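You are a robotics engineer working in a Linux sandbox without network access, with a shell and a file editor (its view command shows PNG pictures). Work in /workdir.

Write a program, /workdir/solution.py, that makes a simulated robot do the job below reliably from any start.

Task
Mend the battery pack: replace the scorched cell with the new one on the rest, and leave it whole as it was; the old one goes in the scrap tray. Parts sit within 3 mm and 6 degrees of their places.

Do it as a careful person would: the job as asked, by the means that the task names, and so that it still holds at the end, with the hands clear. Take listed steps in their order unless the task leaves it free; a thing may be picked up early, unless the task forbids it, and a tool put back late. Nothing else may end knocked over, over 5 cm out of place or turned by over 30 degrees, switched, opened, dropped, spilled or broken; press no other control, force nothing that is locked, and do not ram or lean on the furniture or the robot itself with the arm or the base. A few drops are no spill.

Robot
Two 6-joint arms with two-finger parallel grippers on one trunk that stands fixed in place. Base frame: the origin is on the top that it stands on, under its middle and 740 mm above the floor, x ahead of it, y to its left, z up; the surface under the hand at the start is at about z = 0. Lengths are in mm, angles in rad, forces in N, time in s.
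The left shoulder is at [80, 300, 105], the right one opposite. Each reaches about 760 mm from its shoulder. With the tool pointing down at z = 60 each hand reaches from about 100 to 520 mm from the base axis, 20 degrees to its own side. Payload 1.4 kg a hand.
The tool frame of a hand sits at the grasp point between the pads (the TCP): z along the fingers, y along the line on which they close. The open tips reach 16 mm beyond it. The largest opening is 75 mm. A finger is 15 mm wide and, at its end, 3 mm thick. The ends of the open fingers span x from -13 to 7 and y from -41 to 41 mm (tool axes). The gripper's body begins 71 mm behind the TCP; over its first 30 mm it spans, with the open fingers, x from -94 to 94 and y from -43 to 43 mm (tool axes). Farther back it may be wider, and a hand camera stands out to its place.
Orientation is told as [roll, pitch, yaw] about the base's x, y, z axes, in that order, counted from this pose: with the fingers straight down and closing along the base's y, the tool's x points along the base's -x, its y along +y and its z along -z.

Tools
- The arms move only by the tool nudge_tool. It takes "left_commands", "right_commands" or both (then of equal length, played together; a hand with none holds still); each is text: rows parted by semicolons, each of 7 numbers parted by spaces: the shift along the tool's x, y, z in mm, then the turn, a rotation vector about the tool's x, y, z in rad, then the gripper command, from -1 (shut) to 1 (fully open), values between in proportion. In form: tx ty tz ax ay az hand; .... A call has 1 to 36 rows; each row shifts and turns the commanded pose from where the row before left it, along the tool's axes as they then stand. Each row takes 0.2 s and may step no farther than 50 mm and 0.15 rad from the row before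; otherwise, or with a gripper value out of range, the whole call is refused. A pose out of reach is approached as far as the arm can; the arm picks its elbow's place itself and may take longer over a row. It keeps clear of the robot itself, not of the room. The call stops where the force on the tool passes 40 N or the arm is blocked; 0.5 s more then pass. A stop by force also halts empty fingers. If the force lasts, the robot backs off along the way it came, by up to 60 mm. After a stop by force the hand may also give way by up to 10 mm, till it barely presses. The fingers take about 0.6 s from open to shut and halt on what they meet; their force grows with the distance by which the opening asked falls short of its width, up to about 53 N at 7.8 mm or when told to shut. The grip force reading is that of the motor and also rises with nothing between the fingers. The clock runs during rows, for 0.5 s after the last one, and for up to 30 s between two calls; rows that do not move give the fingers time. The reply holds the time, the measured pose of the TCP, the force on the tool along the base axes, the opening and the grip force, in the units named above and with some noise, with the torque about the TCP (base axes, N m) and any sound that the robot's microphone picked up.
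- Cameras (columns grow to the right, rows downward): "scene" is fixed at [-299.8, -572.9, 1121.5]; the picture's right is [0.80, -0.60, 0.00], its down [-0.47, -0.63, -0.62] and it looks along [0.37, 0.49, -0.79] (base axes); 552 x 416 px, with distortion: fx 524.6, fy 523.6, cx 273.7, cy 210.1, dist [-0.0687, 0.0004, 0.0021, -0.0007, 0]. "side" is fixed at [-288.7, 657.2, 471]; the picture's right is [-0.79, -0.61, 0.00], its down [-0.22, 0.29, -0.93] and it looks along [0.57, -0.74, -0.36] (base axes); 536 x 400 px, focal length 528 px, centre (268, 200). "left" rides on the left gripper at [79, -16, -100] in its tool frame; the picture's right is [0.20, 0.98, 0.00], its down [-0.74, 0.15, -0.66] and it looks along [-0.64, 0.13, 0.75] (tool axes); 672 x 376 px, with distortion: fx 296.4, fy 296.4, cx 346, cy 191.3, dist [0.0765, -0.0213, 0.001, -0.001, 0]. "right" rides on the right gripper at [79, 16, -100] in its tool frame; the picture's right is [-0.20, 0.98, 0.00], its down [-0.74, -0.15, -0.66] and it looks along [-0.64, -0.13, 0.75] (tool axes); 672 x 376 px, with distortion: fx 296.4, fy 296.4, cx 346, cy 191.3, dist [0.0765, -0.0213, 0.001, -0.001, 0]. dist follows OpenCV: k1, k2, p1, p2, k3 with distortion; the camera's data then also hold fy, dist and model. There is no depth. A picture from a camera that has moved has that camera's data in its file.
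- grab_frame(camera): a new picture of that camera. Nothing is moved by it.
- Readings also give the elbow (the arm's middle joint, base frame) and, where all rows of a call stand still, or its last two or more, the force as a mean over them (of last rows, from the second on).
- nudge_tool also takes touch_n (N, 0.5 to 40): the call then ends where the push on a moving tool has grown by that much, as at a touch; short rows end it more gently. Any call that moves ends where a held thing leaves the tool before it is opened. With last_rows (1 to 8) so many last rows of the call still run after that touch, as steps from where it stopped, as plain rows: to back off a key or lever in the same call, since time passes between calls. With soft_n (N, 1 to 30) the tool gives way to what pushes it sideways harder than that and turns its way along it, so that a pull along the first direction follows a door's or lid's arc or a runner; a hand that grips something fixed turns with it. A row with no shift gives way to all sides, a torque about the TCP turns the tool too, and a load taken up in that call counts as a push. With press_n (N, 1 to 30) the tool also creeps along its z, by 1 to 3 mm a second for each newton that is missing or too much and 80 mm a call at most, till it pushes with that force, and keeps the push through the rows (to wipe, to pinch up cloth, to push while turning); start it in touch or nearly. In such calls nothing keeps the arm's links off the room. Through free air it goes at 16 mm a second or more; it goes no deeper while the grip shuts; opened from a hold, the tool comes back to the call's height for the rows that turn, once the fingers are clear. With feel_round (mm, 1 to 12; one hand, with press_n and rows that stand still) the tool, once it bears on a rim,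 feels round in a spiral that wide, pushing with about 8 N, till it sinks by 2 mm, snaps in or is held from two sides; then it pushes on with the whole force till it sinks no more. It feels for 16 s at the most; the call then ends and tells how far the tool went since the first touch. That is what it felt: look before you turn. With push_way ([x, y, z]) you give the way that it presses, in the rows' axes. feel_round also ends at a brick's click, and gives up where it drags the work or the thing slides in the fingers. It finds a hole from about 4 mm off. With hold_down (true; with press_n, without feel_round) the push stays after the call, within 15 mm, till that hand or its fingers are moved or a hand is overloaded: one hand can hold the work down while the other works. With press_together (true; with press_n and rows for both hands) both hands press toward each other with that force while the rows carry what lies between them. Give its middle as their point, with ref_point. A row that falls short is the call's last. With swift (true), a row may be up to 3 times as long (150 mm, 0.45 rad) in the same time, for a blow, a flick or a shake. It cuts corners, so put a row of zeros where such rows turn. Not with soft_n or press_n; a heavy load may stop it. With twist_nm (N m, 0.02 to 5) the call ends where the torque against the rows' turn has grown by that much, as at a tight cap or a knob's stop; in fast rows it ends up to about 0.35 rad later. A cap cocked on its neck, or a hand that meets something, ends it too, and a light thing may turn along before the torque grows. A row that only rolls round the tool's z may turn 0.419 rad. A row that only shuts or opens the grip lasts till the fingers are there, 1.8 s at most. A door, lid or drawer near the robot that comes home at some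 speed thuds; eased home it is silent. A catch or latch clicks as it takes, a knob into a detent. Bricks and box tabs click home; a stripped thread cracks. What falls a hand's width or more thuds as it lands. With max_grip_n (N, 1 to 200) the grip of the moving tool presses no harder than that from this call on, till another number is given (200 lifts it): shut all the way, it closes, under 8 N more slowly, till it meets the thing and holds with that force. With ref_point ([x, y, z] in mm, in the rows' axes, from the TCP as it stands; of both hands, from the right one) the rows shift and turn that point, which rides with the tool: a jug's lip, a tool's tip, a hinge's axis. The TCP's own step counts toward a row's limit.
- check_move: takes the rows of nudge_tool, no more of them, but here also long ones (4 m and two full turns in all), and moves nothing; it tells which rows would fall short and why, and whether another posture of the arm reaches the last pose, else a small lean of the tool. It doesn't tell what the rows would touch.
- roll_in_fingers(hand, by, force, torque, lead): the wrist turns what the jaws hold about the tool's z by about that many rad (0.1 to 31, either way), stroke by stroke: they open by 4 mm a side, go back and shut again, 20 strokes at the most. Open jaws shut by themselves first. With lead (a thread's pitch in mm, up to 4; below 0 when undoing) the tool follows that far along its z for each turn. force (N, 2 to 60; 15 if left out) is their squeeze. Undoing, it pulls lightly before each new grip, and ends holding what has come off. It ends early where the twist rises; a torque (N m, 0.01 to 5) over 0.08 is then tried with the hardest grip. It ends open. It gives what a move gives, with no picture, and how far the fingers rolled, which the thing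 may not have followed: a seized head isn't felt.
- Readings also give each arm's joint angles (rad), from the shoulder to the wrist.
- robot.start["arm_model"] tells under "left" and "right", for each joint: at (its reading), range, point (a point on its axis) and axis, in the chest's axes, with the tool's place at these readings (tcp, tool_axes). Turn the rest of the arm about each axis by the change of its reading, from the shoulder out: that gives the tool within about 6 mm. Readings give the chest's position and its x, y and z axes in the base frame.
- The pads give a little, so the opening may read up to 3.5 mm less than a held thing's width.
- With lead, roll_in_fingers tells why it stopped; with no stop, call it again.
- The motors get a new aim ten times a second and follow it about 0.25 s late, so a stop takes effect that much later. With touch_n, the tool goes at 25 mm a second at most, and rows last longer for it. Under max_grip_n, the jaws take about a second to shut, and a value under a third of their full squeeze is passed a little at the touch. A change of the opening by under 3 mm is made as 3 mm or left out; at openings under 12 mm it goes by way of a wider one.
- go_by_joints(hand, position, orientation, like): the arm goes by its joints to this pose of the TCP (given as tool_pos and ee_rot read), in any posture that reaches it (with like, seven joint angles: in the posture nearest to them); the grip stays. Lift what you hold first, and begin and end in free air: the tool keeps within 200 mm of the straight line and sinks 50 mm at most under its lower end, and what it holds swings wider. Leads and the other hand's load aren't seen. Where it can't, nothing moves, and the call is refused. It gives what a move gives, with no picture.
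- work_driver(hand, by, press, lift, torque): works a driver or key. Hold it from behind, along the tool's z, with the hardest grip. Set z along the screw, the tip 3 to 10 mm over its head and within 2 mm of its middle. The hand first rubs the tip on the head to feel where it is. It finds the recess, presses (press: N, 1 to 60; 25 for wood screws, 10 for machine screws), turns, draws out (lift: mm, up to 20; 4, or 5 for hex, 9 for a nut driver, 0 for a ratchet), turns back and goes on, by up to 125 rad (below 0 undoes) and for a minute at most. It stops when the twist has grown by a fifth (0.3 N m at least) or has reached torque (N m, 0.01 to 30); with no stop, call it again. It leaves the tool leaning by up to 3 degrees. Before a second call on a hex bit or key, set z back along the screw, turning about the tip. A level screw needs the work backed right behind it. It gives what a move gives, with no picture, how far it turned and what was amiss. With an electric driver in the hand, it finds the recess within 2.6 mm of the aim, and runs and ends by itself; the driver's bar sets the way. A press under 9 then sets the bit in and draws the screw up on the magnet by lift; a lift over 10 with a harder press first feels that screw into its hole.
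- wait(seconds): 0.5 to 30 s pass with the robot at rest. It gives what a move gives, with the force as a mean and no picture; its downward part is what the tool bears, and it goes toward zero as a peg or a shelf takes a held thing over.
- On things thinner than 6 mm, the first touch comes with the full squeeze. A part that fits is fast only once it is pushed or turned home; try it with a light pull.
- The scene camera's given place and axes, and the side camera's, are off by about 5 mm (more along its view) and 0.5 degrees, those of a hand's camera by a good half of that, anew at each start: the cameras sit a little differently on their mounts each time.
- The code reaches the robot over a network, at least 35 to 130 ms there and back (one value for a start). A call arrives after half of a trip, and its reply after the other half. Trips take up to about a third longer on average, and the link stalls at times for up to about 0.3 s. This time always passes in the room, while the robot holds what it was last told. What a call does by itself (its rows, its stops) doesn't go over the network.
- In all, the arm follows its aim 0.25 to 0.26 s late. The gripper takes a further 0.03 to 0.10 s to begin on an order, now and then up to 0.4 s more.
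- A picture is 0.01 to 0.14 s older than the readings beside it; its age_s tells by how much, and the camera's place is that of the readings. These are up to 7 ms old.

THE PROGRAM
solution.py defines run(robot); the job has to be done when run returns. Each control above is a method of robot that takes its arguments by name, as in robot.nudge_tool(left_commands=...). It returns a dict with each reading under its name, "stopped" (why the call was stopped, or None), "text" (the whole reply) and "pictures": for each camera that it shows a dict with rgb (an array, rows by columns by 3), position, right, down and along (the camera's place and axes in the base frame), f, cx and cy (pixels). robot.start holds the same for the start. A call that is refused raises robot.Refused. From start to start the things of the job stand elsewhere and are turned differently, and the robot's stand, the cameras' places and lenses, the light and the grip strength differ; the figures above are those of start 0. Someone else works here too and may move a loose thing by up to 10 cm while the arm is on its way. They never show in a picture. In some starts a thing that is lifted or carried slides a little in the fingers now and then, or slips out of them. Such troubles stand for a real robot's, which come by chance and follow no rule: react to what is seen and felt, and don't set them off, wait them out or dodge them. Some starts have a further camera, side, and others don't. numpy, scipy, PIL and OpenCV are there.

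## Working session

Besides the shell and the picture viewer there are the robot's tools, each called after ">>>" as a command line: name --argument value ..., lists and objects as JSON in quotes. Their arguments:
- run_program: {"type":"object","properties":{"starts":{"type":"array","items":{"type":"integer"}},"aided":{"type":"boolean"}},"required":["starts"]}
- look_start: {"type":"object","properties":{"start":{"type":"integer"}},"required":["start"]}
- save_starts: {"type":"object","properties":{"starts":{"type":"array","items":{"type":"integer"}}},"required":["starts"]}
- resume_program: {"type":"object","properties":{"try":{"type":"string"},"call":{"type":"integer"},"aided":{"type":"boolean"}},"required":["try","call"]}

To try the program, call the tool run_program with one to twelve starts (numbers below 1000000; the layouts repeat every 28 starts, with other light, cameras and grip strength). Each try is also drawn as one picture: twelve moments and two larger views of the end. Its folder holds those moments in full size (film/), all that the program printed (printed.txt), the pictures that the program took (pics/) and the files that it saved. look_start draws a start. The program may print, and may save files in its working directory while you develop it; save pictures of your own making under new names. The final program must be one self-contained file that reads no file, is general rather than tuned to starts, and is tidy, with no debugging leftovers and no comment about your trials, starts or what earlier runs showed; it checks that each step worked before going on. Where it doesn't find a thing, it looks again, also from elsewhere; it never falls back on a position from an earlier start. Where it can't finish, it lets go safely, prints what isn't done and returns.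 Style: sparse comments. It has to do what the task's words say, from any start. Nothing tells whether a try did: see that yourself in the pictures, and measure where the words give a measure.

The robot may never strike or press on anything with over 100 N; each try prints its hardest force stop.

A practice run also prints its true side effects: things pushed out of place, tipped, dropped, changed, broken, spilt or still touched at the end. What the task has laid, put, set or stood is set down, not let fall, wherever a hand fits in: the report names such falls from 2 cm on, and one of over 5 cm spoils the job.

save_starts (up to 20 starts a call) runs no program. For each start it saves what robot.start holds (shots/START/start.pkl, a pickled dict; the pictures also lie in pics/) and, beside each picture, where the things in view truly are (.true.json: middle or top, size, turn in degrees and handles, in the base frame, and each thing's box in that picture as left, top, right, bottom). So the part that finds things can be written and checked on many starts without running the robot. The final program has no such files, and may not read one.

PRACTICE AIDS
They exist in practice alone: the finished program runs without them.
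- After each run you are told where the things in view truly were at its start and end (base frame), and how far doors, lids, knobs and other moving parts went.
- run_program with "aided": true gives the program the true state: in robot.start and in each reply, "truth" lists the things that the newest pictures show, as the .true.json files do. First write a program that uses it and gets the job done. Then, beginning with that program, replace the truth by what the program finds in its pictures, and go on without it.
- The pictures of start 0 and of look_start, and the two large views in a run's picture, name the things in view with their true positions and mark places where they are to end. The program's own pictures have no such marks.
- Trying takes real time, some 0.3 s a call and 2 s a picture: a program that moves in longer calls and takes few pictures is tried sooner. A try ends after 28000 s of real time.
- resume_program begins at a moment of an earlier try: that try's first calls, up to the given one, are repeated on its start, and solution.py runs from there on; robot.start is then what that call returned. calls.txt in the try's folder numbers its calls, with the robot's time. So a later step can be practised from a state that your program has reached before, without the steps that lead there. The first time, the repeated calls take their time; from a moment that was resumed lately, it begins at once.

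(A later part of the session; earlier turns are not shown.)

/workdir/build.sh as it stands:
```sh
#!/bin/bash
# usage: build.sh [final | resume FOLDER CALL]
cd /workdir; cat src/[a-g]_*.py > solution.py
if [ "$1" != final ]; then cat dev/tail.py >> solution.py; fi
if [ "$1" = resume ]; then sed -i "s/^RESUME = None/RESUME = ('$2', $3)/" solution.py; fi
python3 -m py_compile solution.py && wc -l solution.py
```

```bash
cd /workdir && ls runs/055_start3027 runs/055_start3027/pics | head -120; cat dev/pm.py; cat dev/tail.py | head -150
```

```text
runs/055_start3027:
calls.txt
film
film.png
pics
printed.txt
solution.py

runs/055_start3027/pics:
000_left.json
000_left.png
000_right.json
000_right.png
000_scene.json
000_scene.png
000_side.json
000_side.png
008_left.json
008_left.png
010_left.json
010_left.png
013_left.json
013_left.png
015_left.json
015_left.png
020_right.json
020_right.png
022_right.json
022_right.png
025_right.json
025_right.png
027_right.json
027_right.png
032_right.json
032_right.png
034_right.json
034_right.png
042_right.json
042_right.png
048_right.json
048_right.png
051_right.json
051_right.png
053_right.json
053_right.png
059_left.json
059_left.png
062_left.json
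062_left.png
073_right.json
073_right.png
079_left.json
079_left.png
084_left.json
084_left.png
087_left.json
087_left.png
089_left.json
089_left.png
095_right.json
095_right.png
097_right.json
097_right.png
109_left.json
109_left.png
113_right.json
113_right.png
118_right.json
118_right.png
122_right.json
122_right.png
124_right.json
124_right.png
131_right.json
131_right.png
136_right.json
136_right.png
138_right.json
138_right.png
141_right.json
141_right.png
143_right.json
143_right.png
146_right.json
146_right.png
149_right.json
149_right.png
153_left.json
153_left.png
157_right.json
157_right.png
159_right.json
159_right.png
163_right.json
163_right.png
165_right.json
165_right.png
169_left.json
169_left.png
173_right.json
173_right.png
175_right.json
175_right.png
178_right.json
178_right.png
181_right.json
181_right.png
185_left.json
185_left.png
189_right.json
189_right.png
191_right.json
191_right.png
194_right.json
194_right.png
196_right.json
196_right.png
201_left.json
201_left.png
204_right.json
import glob,cv2,numpy as np,os,sys
run,a,b=sys.argv[1],int(sys.argv[2]),int(sys.argv[3])
fs=[f for f in sorted(glob.glob('/workdir/runs/%s/pics/*.png'%run)) if a<=int(os.path.basename(f)[:3])<=b]
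ims=[]
for f in fs[:24]:
    im=cv2.resize(cv2.imread(f),(400,224),interpolation=cv2.INTER_AREA); cv2.putText(im,os.path.basename(f)[:-4],(4,16),0,.5,(0,255,255),1); ims.append(im)
while len(ims)%4: ims.append(ims[0]*0)
cv2.imwrite('/workdir/v/a.png',np.vstack([np.hstack(ims[i:i+4]) for i in range(0,len(ims),4)])); print(len(fs))


# ======== debug tail
import gzip, pickle, time, copy, glob, traceback, io
RESUME = None
SLIPS = False
class Spy:
    def __init__(s, robot): s.r = robot; s.start = robot.start; s.Refused = robot.Refused; s.n = 0; s.t = 0; s.log = []; s.truth = None
    def __getattr__(s, k):
        if k.startswith('__') or k == 'r': raise AttributeError(k)
        def call(**kw):
            s.n += 1; out = getattr(s.r, k)(**kw); s.t = out.get('t', s.t)
            if out.get('truth'): s.truth = out['truth']
            if out.get('stopped') or out.get('heard') or 'out of reach' in out['text']: note('  !', k, out.get('stopped'), out.get('heard'), 'REACH' * ('out of reach' in out['text']))
            s.log.append((s.n, k, kw, {a: b for a, b in out.items() if a not in ('pictures',)}))
            if k == 'grab_frame': s.pic = out['pictures'][kw['camera']]
            return out
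        return call
NOTES = []
def note(*a): NOTES.append('%3d %5.1f ' % (SPY.n, SPY.t) + ' '.join(str(x) for x in a))
def freeze(job):
    class P(pickle.Pickler):
        def persistent_id(s, o): return 'robot' if isinstance(o, Spy) else ('view' if isinstance(o, View) else None)
        def reducer_override(s, o):
            return (str, ('CLASS' + o.__name__,)) if False else NotImplemented
    def plain(o, memo):
        if id(o) in memo: return ('ref', memo[id(o)])
        if isinstance(o, (Spy, View)): return ('x', type(o).__name__)
        if isinstance(o, (Job, Scene, Arm, Part)):
            memo[id(o)] = k = len(memo); return ('obj', k, type(o).__name__, {a: plain(b, memo) for a, b in vars(o).items() if a not in ('solids', 'hull', 'rests', 'marks', 'play', 'blur', 'depth', 'handle')})
        if isinstance(o, (list, set, tuple)): return (type(o).__name__, [plain(x, memo) for x in o])
        if isinstance(o, dict): return ('dict', [(plain(a, memo), plain(b, memo)) for a, b in o.items()])
        return ('v', copy.deepcopy(o))
    return plain(job, {})
def thaw(data, job, robot):
    objs = {}; arms = iter(job.arms); sc = job.scene
    def which(name, d):
        if name == 'Job': return job
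        if name == 'Scene': return sc
        if name == 'Arm': return job.arms[d['name'][1] == 'right']
        return next(p for p in sc.parts if p.slot == d['slot'][1])
    def un(t):
        if t[0] == 'ref': return objs[t[1]]
        if t[0] == 'x': return robot if t[1] == 'Spy' else 'view'
        if t[0] == 'obj':
            objs[t[1]] = o = which(t[2], t[3])
            for a, b in t[3].items(): setattr(o, a, un(b))
            return o
        if t[0] in ('list', 'set', 'tuple'): return {'list': list, 'set': set, 'tuple': tuple}[t[0]](un(x) for x in t[1])
        if t[0] == 'dict': return {un(a): un(b) for a, b in t[1]}
        return t[1]
    return un(data)
def overlay(S, v, sc=1.3):
    im = cv2.resize((255 * np.clip(v.rgb / 255., 0, 1) ** 0.7).astype(np.uint8), None, fx=sc, fy=sc, interpolation=cv2.INTER_CUBIC)
    o, p, n, sd = S.edges(v, S.known(), S.zero)
    if len(o):
        pl, s = v.crossings(project(p), n, sd, 4); ok = ((abs(pl) < 1.3) & (s > .2)).any(1)
        for u, k in zip(project(p), ok): cv2.circle(im, tuple(np.round(((u + .5) * sc - .5) * 8).astype(int)), 7, (0, 0, 255) if k else (255, 0, 255), -1, cv2.LINE_AA, 3)
    return im
def vs_truth(S, truth=None, only=None):
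    out = []; truth = [t for t in truth or SPY.truth or [] if 'centre' in t]
    for p, name in [(S.lid, 'battery lid'), (S.clips[0], 'lid clip'), (S.clips[1], 'lid clip'), (S.old, 'scorched cell'), (S.new, 'cell'), (S.cells[0], 'cell')]:
        ts = [t for t in truth if t['name'] == name]
        if p in S.known() and ts and (only is None or p in only):
            T = S.pose(p); t = min(ts, key=lambda t: norm(T[:3, 3] - t['centre']))
            out.append('%s(%.0f,%.0f,%.0f|%.0f)' % (p.name[:3], *(T[:3, 3] - t['centre']), (np.degrees(heading(T)) - t['yaw'] + 90) % 180 - 90))
    return ' '.join(out)
def brief(x):
    if isinstance(x, (Part, Arm)): return x.name
    if isinstance(x, np.ndarray) and x.shape == (4, 4): return 'T(%.0f,%.0f,%.0f|%.0f,t%.0f)' % (*x[:3, 3], np.degrees(heading(x)), min(np.degrees(tilt(x)), 180 - np.degrees(tilt(x))))
    if isinstance(x, (int, float)): return '%.4g' % x
    return '.'
def traced(cls, name, after=None):
    f = getattr(cls, name)
    def g(s, *a, **k):
        if not after: note(name, *map(brief, a))
        out = f(s, *a, **k)
        if after: after(s, out, *a)
        return out
    setattr(cls, name, g)
def instrument():
    for n in 'survey find inspect hover descend close_on release pick hold_down pull_out lay_down park lower press_in recover withdraw check_new_cell retrieve stand_up check_tray'.split():
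        if hasattr(Job, n): traced(Job, n)
    traced(Job, 'misfit', lambda s, out, *a: note('  misfit', out.ravel().round(1)))
    traced(Arm, 'settle', lambda s, out, goal, *a: note('  settle', out, (s.pose() - goal)[:3, 3].round(1), np.degrees(offset(goal, s.pose())[3:]).round(1)))
    traced(Arm, 'push', lambda s, out, f, *a: note('  push', s.name[0], round(f), s.pose()[:3, 3].round(1), 'F', np.round(SPY.log[-1][3][s.name + '_force']), 'other z %.1f' % s.other.pose()[2, 3], np.round(SPY.log[-1][3][s.other.name + '_force'])))
    traced(Arm, 'grip', lambda s, out, o: note('  grip', s.name[0], round(o), s.width))
    look, step, accept = Job.look, Job.next_step, Scene.accept
    Q = []
    def acc(s, view, fitted, P):
        if not any(isinstance(k, Arm) for k in fitted[2]): Q.append('%s %.2f' % ('+'.join(k.name[:4] for k in s.parts if k in fitted[2]), fitted[2].get(None, 0)))
        return accept(s, view, fitted, P)
    def look2(s, arm, wanted=(), pictures=None):
        n = SPY.n + (pictures is None)
        pictures = pictures or s.robot.grab_frame(camera=arm.name)['pictures']
        pickle.dump((freeze(s), arm.name, pictures[arm.name], SPY.truth), gzip.open('look_%03d.pkl' % n, 'wb', 1))
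        S = s.scene; Q.clear(); root = S.root(wanted[0]) if wanted else S.shell; rel = lambda: inverse(arm.pose()) @ S.pose(root) if root.local is not None else np.eye(4)
        before = rel(); t = time.process_time(); v = look(s, arm, wanted, pictures); d = offset(before, rel())
        note('  look', arm.name[0], root.name, 'OK' if root.seen is v else 'MISS', d[:3].round(1), np.degrees(d[3:]).round(1), '; '.join(Q), '%.1fs' % (time.process_time() - t), vs_truth(S, None, [S.load(arm), root] + [S.lid if S.lid.parent is S.shell else S.cells[0]] * (root is S.shell)))
        if S.known():
            im = overlay(S, v); cv2.putText(im, '%d %s %s' % (n, root.name, 'OK' if root.seen is v else 'MISS'), (8, 22), 0, .7, (255, 255, 0), 2); cv2.imwrite('ov_%03d.jpg' % n, im[..., ::-1])
        return v
    def step2(s):
        out = step(s); note('STEP', out and out[0]); pickle.dump(freeze(s), gzip.open('step_%03d.pkl' % SPY.n, 'wb', 1)); return out
    Job.look, Job.next_step, Scene.accept = look2, step2, acc
    init = Setback.__init__
    Setback.__init__ = lambda s, *a: (note('SETBACK', *a), init(s, *a))[1]
def work(self):
    setbacks = 0
    while (step := self.next_step()) and self.misses < 10 and setbacks < 40:
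        self.attempt(*step); setbacks += self.misses > 0
    self.finish(); print('Not done: %s' % step[0] if step else 'The pack is mended.')
Job.work = work
def slip_hook():
    take, seen = Job.take, set()
    def take2(s, arm, part, local):
        take(s, arm, part, local); key = (id(part), s.scene.new in s.done)
        if key not in seen and part is not s.scene.shell:
            seen.add(key); note('LET FALL', part.name)
            if s.scene.pose(part)[2, 3] < 30: arm.line(raised(arm.pose(), 25), 12, free=False)
            arm.opening = min(arm.width + 14, 75); arm.send([], still=3); arm.opening = 0; arm.send([], still=4)
    Job.take = take2
def run(robot):
    global SPY
    if SLIPS: slip_hook()
    np.set_printoptions(precision=2, suppress=True, linewidth=200)
    SPY = Spy(robot); instrument()
    try:
        if RESUME:
            folder, SPY.n = RESUME; SPY.start = pickle.load(open('/workdir/runs/%s/start.pkl' % folder, 'rb'))
            job = Job(SPY); thaw(pickle.load(gzip.open('/workdir/runs/%s/step_%03d.pkl' % RESUME, 'rb')), job, SPY)
            pickle.dump(SPY.start, open('start.pkl', 'wb')); job.work()
        else:
            pickle.dump(robot.start, open('start.pkl', 'wb')); Job(SPY).run()
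    except Exception:
        print(traceback.format_exc()[-900:])
    finally:
        open('notes.txt', 'w').write('\n'.join(NOTES) + '\n'); pickle.dump(SPY.log, open('calls.pkl', 'wb'))
```

View /workdir/runs/055_start3027/film.png

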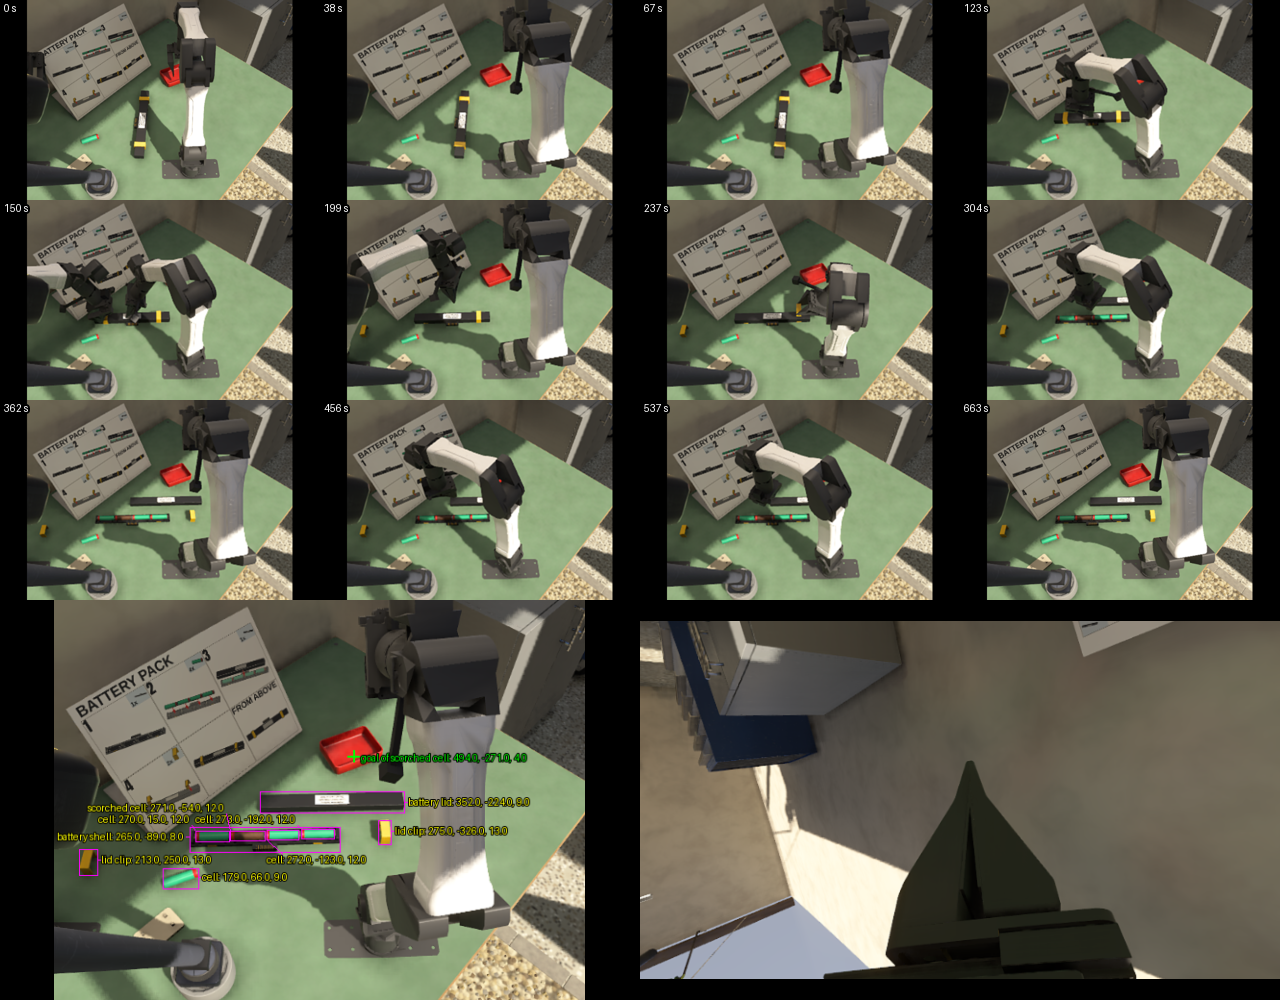

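View /workdir/runs/055_start3033/film.png

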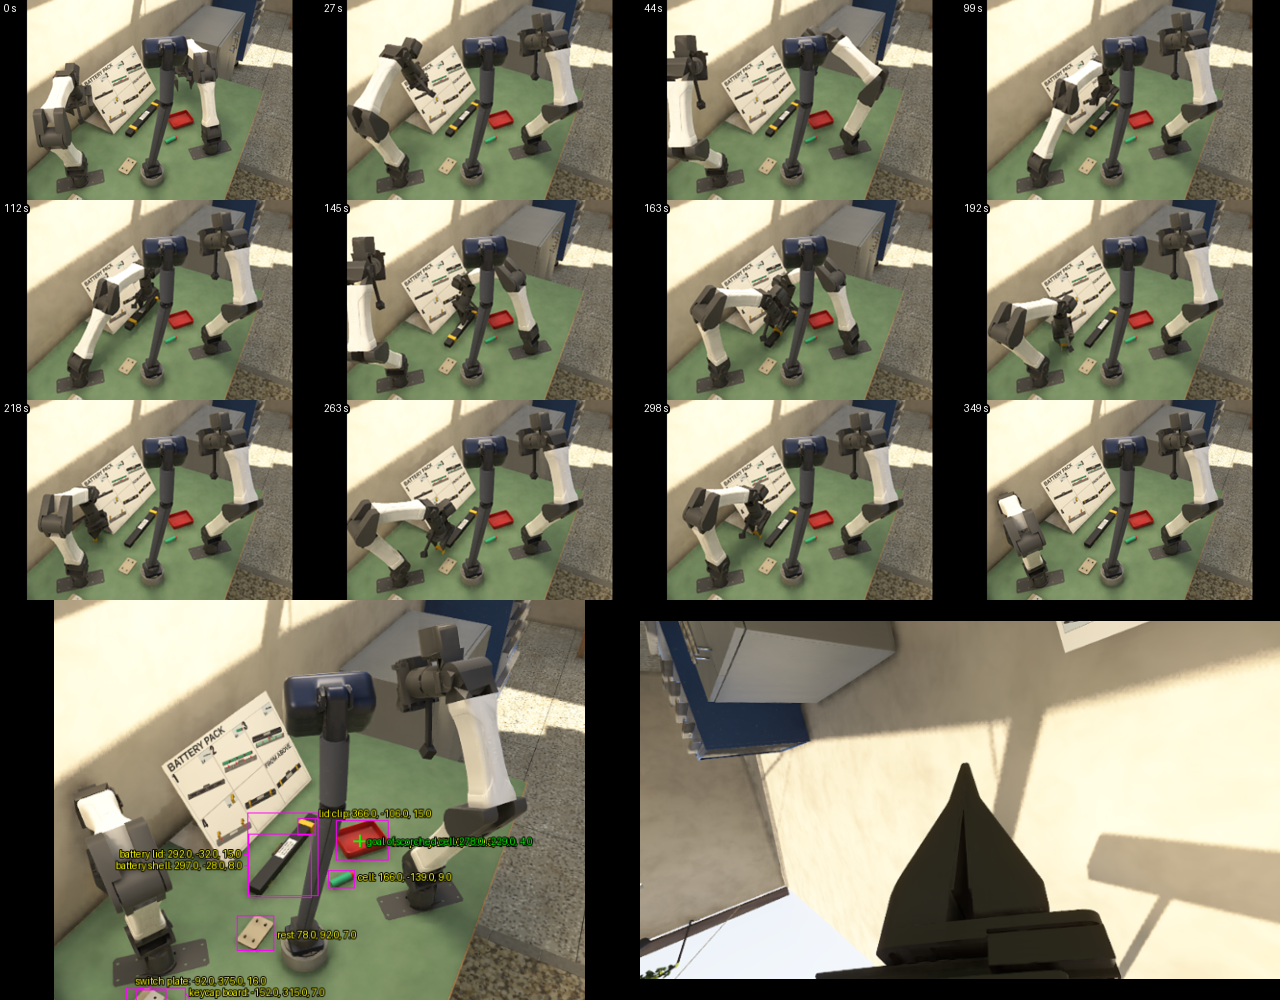

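```bash
cd /workdir && ./build.sh && python3 dev/pm.py 055_start3027 140 200
```

```text
2084 solution.py
19
```

View /workdir/v/a.png

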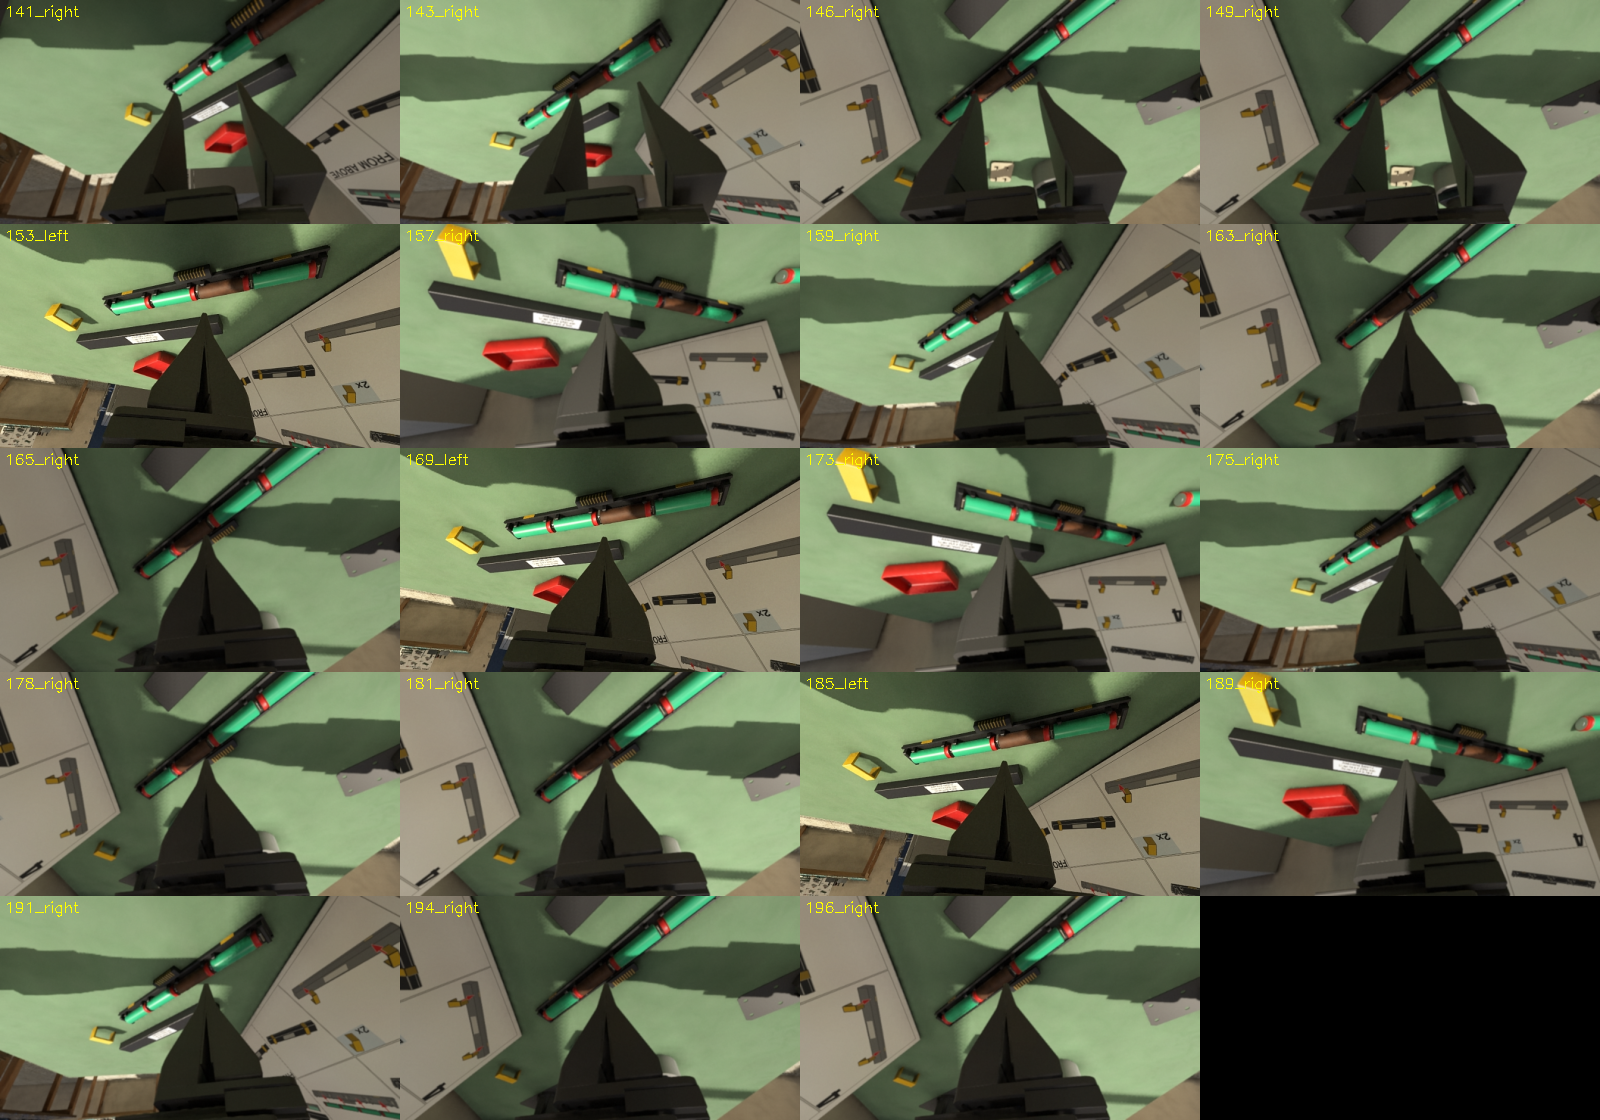

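>>> run_program --starts '[3027,3033,3029,3031]' --aided true

```text
start 3027: the program ran to its end; ended at 751 s after 351 calls; force stops 0; side effects: none; picture: runs/056_start3027/film.png
truly, at the start (base frame, mm): battery shell middle [251.0, -122.0, 8.0], turned -3.0 degrees; cell middle [179.0, 66.0, 9.0], turned -69.0 degrees; battery lid middle [250.0, -128.0, 15.0], turned -3.0 degrees; lid clip middle [146.0, -122.0, 15.0], turned -3.0 degrees; lid clip middle [354.0, -134.0, 15.0], turned -3.0 degrees; scrap tray top [494.0, -271.0, 4.0], turned -65.0 degrees; scrap tray middle [494.0, -271.0, 14.0], turned -65.0 degrees; leaflet middle [483.0, 53.0, 133.0], turned -44.0 degrees; rest middle [78.0, 92.0, 7.0], turned -45.0 degrees
truly, at the end (base frame, mm): battery shell middle [249.0, -122.0, 8.0], turned -4.0 degrees; cell middle [284.0, -130.0, 12.0], turned -4.0 degrees; battery lid middle [250.0, -128.0, 15.0], turned -4.0 degrees; lid clip middle [145.0, -122.0, 15.0], turned -4.0 degrees; lid clip middle [353.0, -135.0, 15.0], turned -4.0 degrees; scorched cell middle [495.0, -272.0, 13.0], turned -95.0 degrees; scrap tray top [494.0, -271.0, 4.0], turned -65.0 degrees
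Could not take off a clip this time: the pack is not where it was.
Could not take off a clip this time: the pack is not where it was.
Could not lay the scorched cell in the tray this time: the left hand lost its load.
The pack is mended.

start 3033: the program ran to its end; ended at 674 s after 370 calls; force stops 0; side effects: none; picture: runs/056_start3033/film.png
truly, at the start (base frame, mm): battery shell middle [358.0, -49.0, 8.0], turned -47.0 degrees; cell middle [166.0, -139.0, 9.0], turned -74.0 degrees; battery lid middle [353.0, -54.0, 15.0], turned -47.0 degrees; lid clip middle [283.0, 23.0, 15.0], turned -47.0 degrees; lid clip middle [424.0, -130.0, 15.0], turned -47.0 degrees; scrap tray top [278.0, -229.0, 4.0], turned -83.0 degrees; scrap tray middle [278.0, -229.0, 14.0], turned -83.0 degrees; leaflet middle [499.0, 37.0, 133.0], turned -46.0 degrees; rest middle [78.0, 92.0, 7.0], turned -45.0 degrees; switch plate middle [-92.0, 375.0, 16.0], turned -45.0 degrees
truly, at the end (base frame, mm): battery shell middle [354.0, -48.0, 8.0], turned -48.0 degrees; cell middle [373.0, -77.0, 12.0], turned -48.0 degrees; battery lid middle [349.0, -52.0, 15.0], turned -48.0 degrees; lid clip middle [280.0, 25.0, 15.0], turned -48.0 degrees; lid clip middle [419.0, -129.0, 15.0], turned -48.0 degrees; scorched cell middle [279.0, -230.0, 13.0], turned 128.0 degrees; scrap tray top [278.0, -229.0, 4.0], turned -83.0 degrees; scrap tray middle [278.0, -229.0, 14.0], turned -83.0 degrees
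Could not take off the lid this time: the right hand lost its load.
Could not put on the lid this time: the right hand lost its load.
Could not put on the lid this time: the lid did not go on.
Could not put on the lid this time: the lid did not go on.
The pack is mended.

start 3029: the program ran to its end; ended at 600 s after 320 calls; force stops 0; side effects: none; picture: runs/056_start3029/film.png
truly, at the start (base frame, mm): battery shell middle [377.0, 227.0, 8.0], turned -178.0 degrees; cell middle [561.0, 416.0, 9.0], turned -73.0 degrees; battery lid middle [377.0, 233.0, 15.0], turned -178.0 degrees; lid clip middle [481.0, 236.0, 15.0], turned -178.0 degrees; lid clip middle [273.0, 230.0, 15.0], turned -178.0 degrees; scrap tray top [218.0, 37.0, 4.0], turned -98.0 degrees; rest middle [516.0, 346.0, 7.0], turned -135.0 degrees; leaflet middle [509.0, 11.0, 133.0], turned -133.0 degrees; scrap tray middle [218.0, 37.0, 14.0], turned -98.0 degrees; orange keycap middle [674.0, 559.0, 12.0], turned -135.0 degrees; red keycap middle [633.0, 600.0, 12.0], turned -135.0 degrees
truly, at the end (base frame, mm): battery shell middle [377.0, 224.0, 8.0], turned -179.0 degrees; cell middle [343.0, 229.0, 12.0], turned -178.0 degrees; battery lid middle [378.0, 231.0, 15.0], turned -178.0 degrees; lid clip middle [481.0, 233.0, 15.0], turned -179.0 degrees; lid clip middle [273.0, 228.0, 15.0], turned -179.0 degrees; scorched cell middle [220.0, 34.0, 13.0], turned 81.0 degrees; scrap tray top [218.0, 37.0, 4.0], turned -98.0 degrees
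Could not put in the new cell this time: the new cell is not home.
The pack is mended.

start 3031: the program ran to its end; ended at 632 s after 343 calls; force stops 0; side effects: none; picture: runs/056_start3031/film.png
truly, at the start (base frame, mm): battery shell middle [374.0, 198.0, 8.0], turned -173.0 degrees; cell middle [617.0, 374.0, 9.0], turned -77.0 degrees; battery lid middle [374.0, 204.0, 15.0], turned -173.0 degrees; lid clip middle [477.0, 216.0, 15.0], turned -173.0 degrees; lid clip middle [270.0, 192.0, 15.0], turned -173.0 degrees; scrap tray top [152.0, 39.0, 4.0], turned 167.0 degrees; rest middle [516.0, 346.0, 7.0], turned -135.0 degrees; leaflet middle [533.0, -3.0, 133.0], turned -138.0 degrees; scrap tray middle [152.0, 39.0, 14.0], turned 167.0 degrees; orange keycap middle [674.0, 559.0, 12.0], turned -135.0 degrees; red keycap middle [633.0, 600.0, 12.0], turned -135.0 degrees
truly, at the end (base frame, mm): battery shell middle [373.0, 196.0, 8.0], turned -174.0 degrees; cell middle [338.0, 199.0, 12.0], turned -174.0 degrees; battery lid middle [372.0, 202.0, 15.0], turned -174.0 degrees; lid clip middle [475.0, 213.0, 15.0], turned -174.0 degrees; lid clip middle [268.0, 191.0, 15.0], turned -174.0 degrees; scorched cell middle [151.0, 38.0, 13.0], turned 46.0 degrees; scrap tray top [151.0, 39.0, 4.0], turned 167.0 degrees
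Could not put in the new cell this time: the new cell is not home.
Could not put on a clip this time: a clip did not snap home.
The pack is mended.
```

```bash
cd /workdir && sed -n '136,160p' runs/055_start3027/calls.txt | cut -c1-260; cat runs/055_start3027/pics/157_right.json; cat src/c_view.py
```

```text
136 341.1 s grab_frame
137 342.9 s nudge_tool
138 343.0 s grab_frame
139 351.4 s nudge_tool
140 352.9 s nudge_tool
141 357.1 s nudge_tool
142 357.2 s grab_frame
143 361.6 s nudge_tool
144 364.8 s nudge_tool
145 364.9 s grab_frame
146 369.0 s nudge_tool
147 369.1 s grab_frame
148 377.5 s nudge_tool
149 380.6 s nudge_tool
150 380.7 s grab_frame
151 382.4 s nudge_tool
152 382.6 s grab_frame
153 390.7 s nudge_tool
154 392.2 s nudge_tool
155 396.4 s nudge_tool
156 396.5 s grab_frame
157 400.9 s nudge_tool
158 404.1 s nudge_tool
159 404.2 s grab_frame
160 408.3 s nudge_tool
{"position": [109.7, -228.3, 188.0], "right": [-0.359, 0.9274, 0.1052], "down": [0.4487, 0.0726, 0.8907], "along": [0.8185, 0.3669, -0.4422], "f": 296.4, "cx": 346.0, "cy": 191.3, "fy": 296.4, "dist": [0.0765, -0.0213, 0.001, -0.001, 0], "model": "radial", "age_s": 0.018}# ---------------------------------------------------------------- pictures

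TABLE, DARK, YELLOW, WHITE, TEAL, RED, BROWN, HIDDEN = range(8)
PALETTE = np.array([[90, 125, 90], [55, 52, 58], [205, 160, 60], [200, 195, 190],
                    [50, 160, 115], [170, 50, 50], [100, 65, 50]], np.float32)
SHADING = np.array([0.17, 0.17, 0.4, 0.1, 0.4, 0.4, 0.3])
WIDTH, HEIGHT, FOCUS, SUN_BLUR = 672, 376, 296.4, 25
CENTRE = np.array([335.5, 187.5])
# Outlines of the fingers and the gripper's body in the right camera, shut and fully open, from the centre.
HAND_OUTLINES = [
    ([(-5, -40), (-1, -39), (12, -3), (75, 81), (85, 109), (85, 190), (-10, 190), (-10, 157), (-10, 57), (-8, -16)],
     [(79, -57), (86, -55), (112, -20), (233, 70), (251, 97), (200, 190), (120, 190), (120, 157), (97, 57), (80, -31)]),
    ([(-3, -40), (-7, -39), (-20, -1), (-75, 89), (-100, 190), (5, 190), (5, 135), (0, -16)],
     [(-81, -25), (-87, -24), (-105, 14), (-185, 99), (-230, 190), (-60, 190), (-62, 135), (-73, -1)]),
    ([(-95, 135), (-20, 128), (20, 124), (135, 113), (160, 190), (-100, 190)],
     [(-225, 155), (-20, 130), (20, 126), (150, 120), (160, 190), (-230, 190)])]


def project(points):
    return points[..., :2] / np.maximum(points[..., 2:], 1.0) * FOCUS + CENTRE


def rays(pixels):
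    return np.concatenate([(pixels - CENTRE) / FOCUS, np.ones_like(pixels[..., :1])], -1)


def tones(rgb):
    """Two hues and, with less weight, the brightness."""
    r, g, b = np.moveaxis(np.log(rgb + 6), -1, 0)
    return np.stack([g - r, g - b, 0.3 * np.log(rgb.mean(-1) + 6)], -1)


def contrast(first, second):
    """The mix of red, green and blue that tells two colours apart best, however they are shaded."""
    shades = PALETTE[[first, second]] * SHADING[[first, second], None]
    return np.linalg.solve(shades.T @ shades + 20 ** 2 * np.eye(3), PALETTE[second] - PALETTE[first])


TONES = tones(PALETTE)
CONTRASTS = np.array([[contrast(a, b) for b in range(HIDDEN)] for a in range(HIDDEN)])


class View:
    """A hand camera's picture, undistorted, evened out by the table's colour and sorted into colours."""

    def __init__(self, picture, arm):
        self.arm, self.q, self.gap, self.width = arm, arm.q, arm.gap, arm.width
        lens = np.array([[picture['f'], 0, picture['cx'] - 0.5],
                         [0, picture.get('fy', picture['f']), picture['cy'] - 0.5], [0, 0, 1]])
        pinhole = np.array([[FOCUS, 0, CENTRE[0]], [0, FOCUS, CENTRE[1]], [0, 0, 1]])
        maps = cv2.initUndistortRectifyMap(lens, np.array(picture.get('dist', [0] * 5), float), None, pinhole,
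                                           (WIDTH, HEIGHT), cv2.CV_32FC1)
        raw = np.asarray(picture['rgb'], np.float32)
        rgb = cv2.GaussianBlur(cv2.remap(raw, *maps, cv2.INTER_LINEAR), (0, 0), 0.7)
        self.border = cv2.remap(np.ones(raw.shape[:2], np.float32), *maps, cv2.INTER_LINEAR) < 0.99
        r, g, b = np.moveaxis(rgb, -1, 0)
        green = (g > 1.06 * r) & (g < 1.9 * r) & (g > 1.08 * b) & (g > 30)
        if green.mean() > 0.04:
            arm.gain = PALETTE[TABLE] / np.median(rgb[green], 0)
        rgb *= arm.gain
        light = np.dstack([green * np.log(rgb[..., 1] / PALETTE[TABLE, 1] + 0.01), green])
        light = cv2.GaussianBlur(light.astype(np.float32), (0, 0), SUN_BLUR)
        self.rgb = rgb / np.exp(light[..., :1] / (light[..., 1:] + 0.01)).clip(1)
        smooth = tones(cv2.GaussianBlur(self.rgb, (0, 0), 0.8))
        self.colours = np.argmin([norm(smooth - tone) for tone in TONES], 0).astype(np.uint8)
        self.colours[(self.colours == TABLE) & (smooth[..., 0] < 0.17)] = WHITE
        shadow = np.uint8((self.rgb[..., 1] < 80) & (smooth[..., 0] > 0.2))
        self.shadow = cv2.dilate(cv2.erode(shadow, np.ones((3, 3), np.uint8)), np.ones((7, 7), np.uint8))

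    def hide(self, spheres, slip):
        """Blanks out the own hand, displaced by `slip` pixels, and spheres given in the camera's axes."""
        mask = self.border.astype(np.uint8)
        for shut, wide in HAND_OUTLINES:
            outline = np.add(shut, np.subtract(wide, shut) * self.width / 75) * [-self.arm.side, 1]
            cv2.fillPoly(mask, [np.int32(np.round(outline + CENTRE + slip))], 1)
        mask = cv2.dilate(mask, np.ones((7, 7), np.uint8))
        for *centre, radius in spheres:
            if centre[2] > radius and norm(centre[:2]) < 2.5 * centre[2]:
                stretch = (norm(centre) / centre[2]) ** 0.5
                cv2.circle(mask, project(np.array(centre)).astype(int).tolist(),
                           int(FOCUS * (radius + 2) / centre[2] * stretch), 1, -1)
        self.colours[mask > 0] = HIDDEN

    def colour_at(self, pixels):
        u, v = np.moveaxis(np.round(pixels), -1, 0)
        inside = (u >= 2) & (u < WIDTH - 2) & (v >= 2) & (v < HEIGHT - 2)
        return np.where(inside, self.colours[(v * inside).astype(int), (u * inside).astype(int)], HIDDEN)

    def in_shadow(self, pixels):
        return cv2.remap(self.shadow, pixels[None].astype(np.float32), None, cv2.INTER_NEAREST)[0] > 0

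    def crossings(self, pixels, normals, sides, reach):
        """Along each normal, the best places where the expected two colours meet, and how well they do."""
        steps = np.arange(-2 * reach - 6, 2 * reach + 7) / 2
        lines = (pixels[:, None] + steps[:, None] * normals[:, None]).astype(np.float32)
        rgb = cv2.remap(self.rgb, lines, None, cv2.INTER_LINEAR, borderMode=cv2.BORDER_REPLICATE)
        slope = np.einsum('nsk,nk->ns', rgb[:, 7:-3] - rgb[:, 3:-7], CONTRASTS[sides[:, 0], sides[:, 1]]).clip(0)
        before, here, after = slope[:, :-2], slope[:, 1:-1], slope[:, 2:]
        tone, (first, second) = tones(rgb), TONES[sides.T][:, :, None]
        apart = second - first
        low, high = tone[:, 1:-11], tone[:, 11:-1]
        change = np.sum((high - low) * apart, -1) / norm(apart) ** 2
        misfit = np.maximum(norm(low - first), norm(high - second)) / norm(apart)
        score = np.clip(4 * change - 1, 0, 1) * np.clip(3 - 3 * misfit, 0, 1) * ((here >= before) & (here > after))
        score *= (self.colour_at(lines[:, 6:-6]) != HIDDEN) * here / ndimage.maximum_filter1d(here + 1e-6, 9, 1)
        places = steps[6:-6] + 0.25 * (before - after) / np.minimum(before - 2 * here + after, -1e-6)
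        best = np.argsort(-score, 1)[:, :4]
        return np.take_along_axis(places, best, 1), np.take_along_axis(score, best, 1)
```

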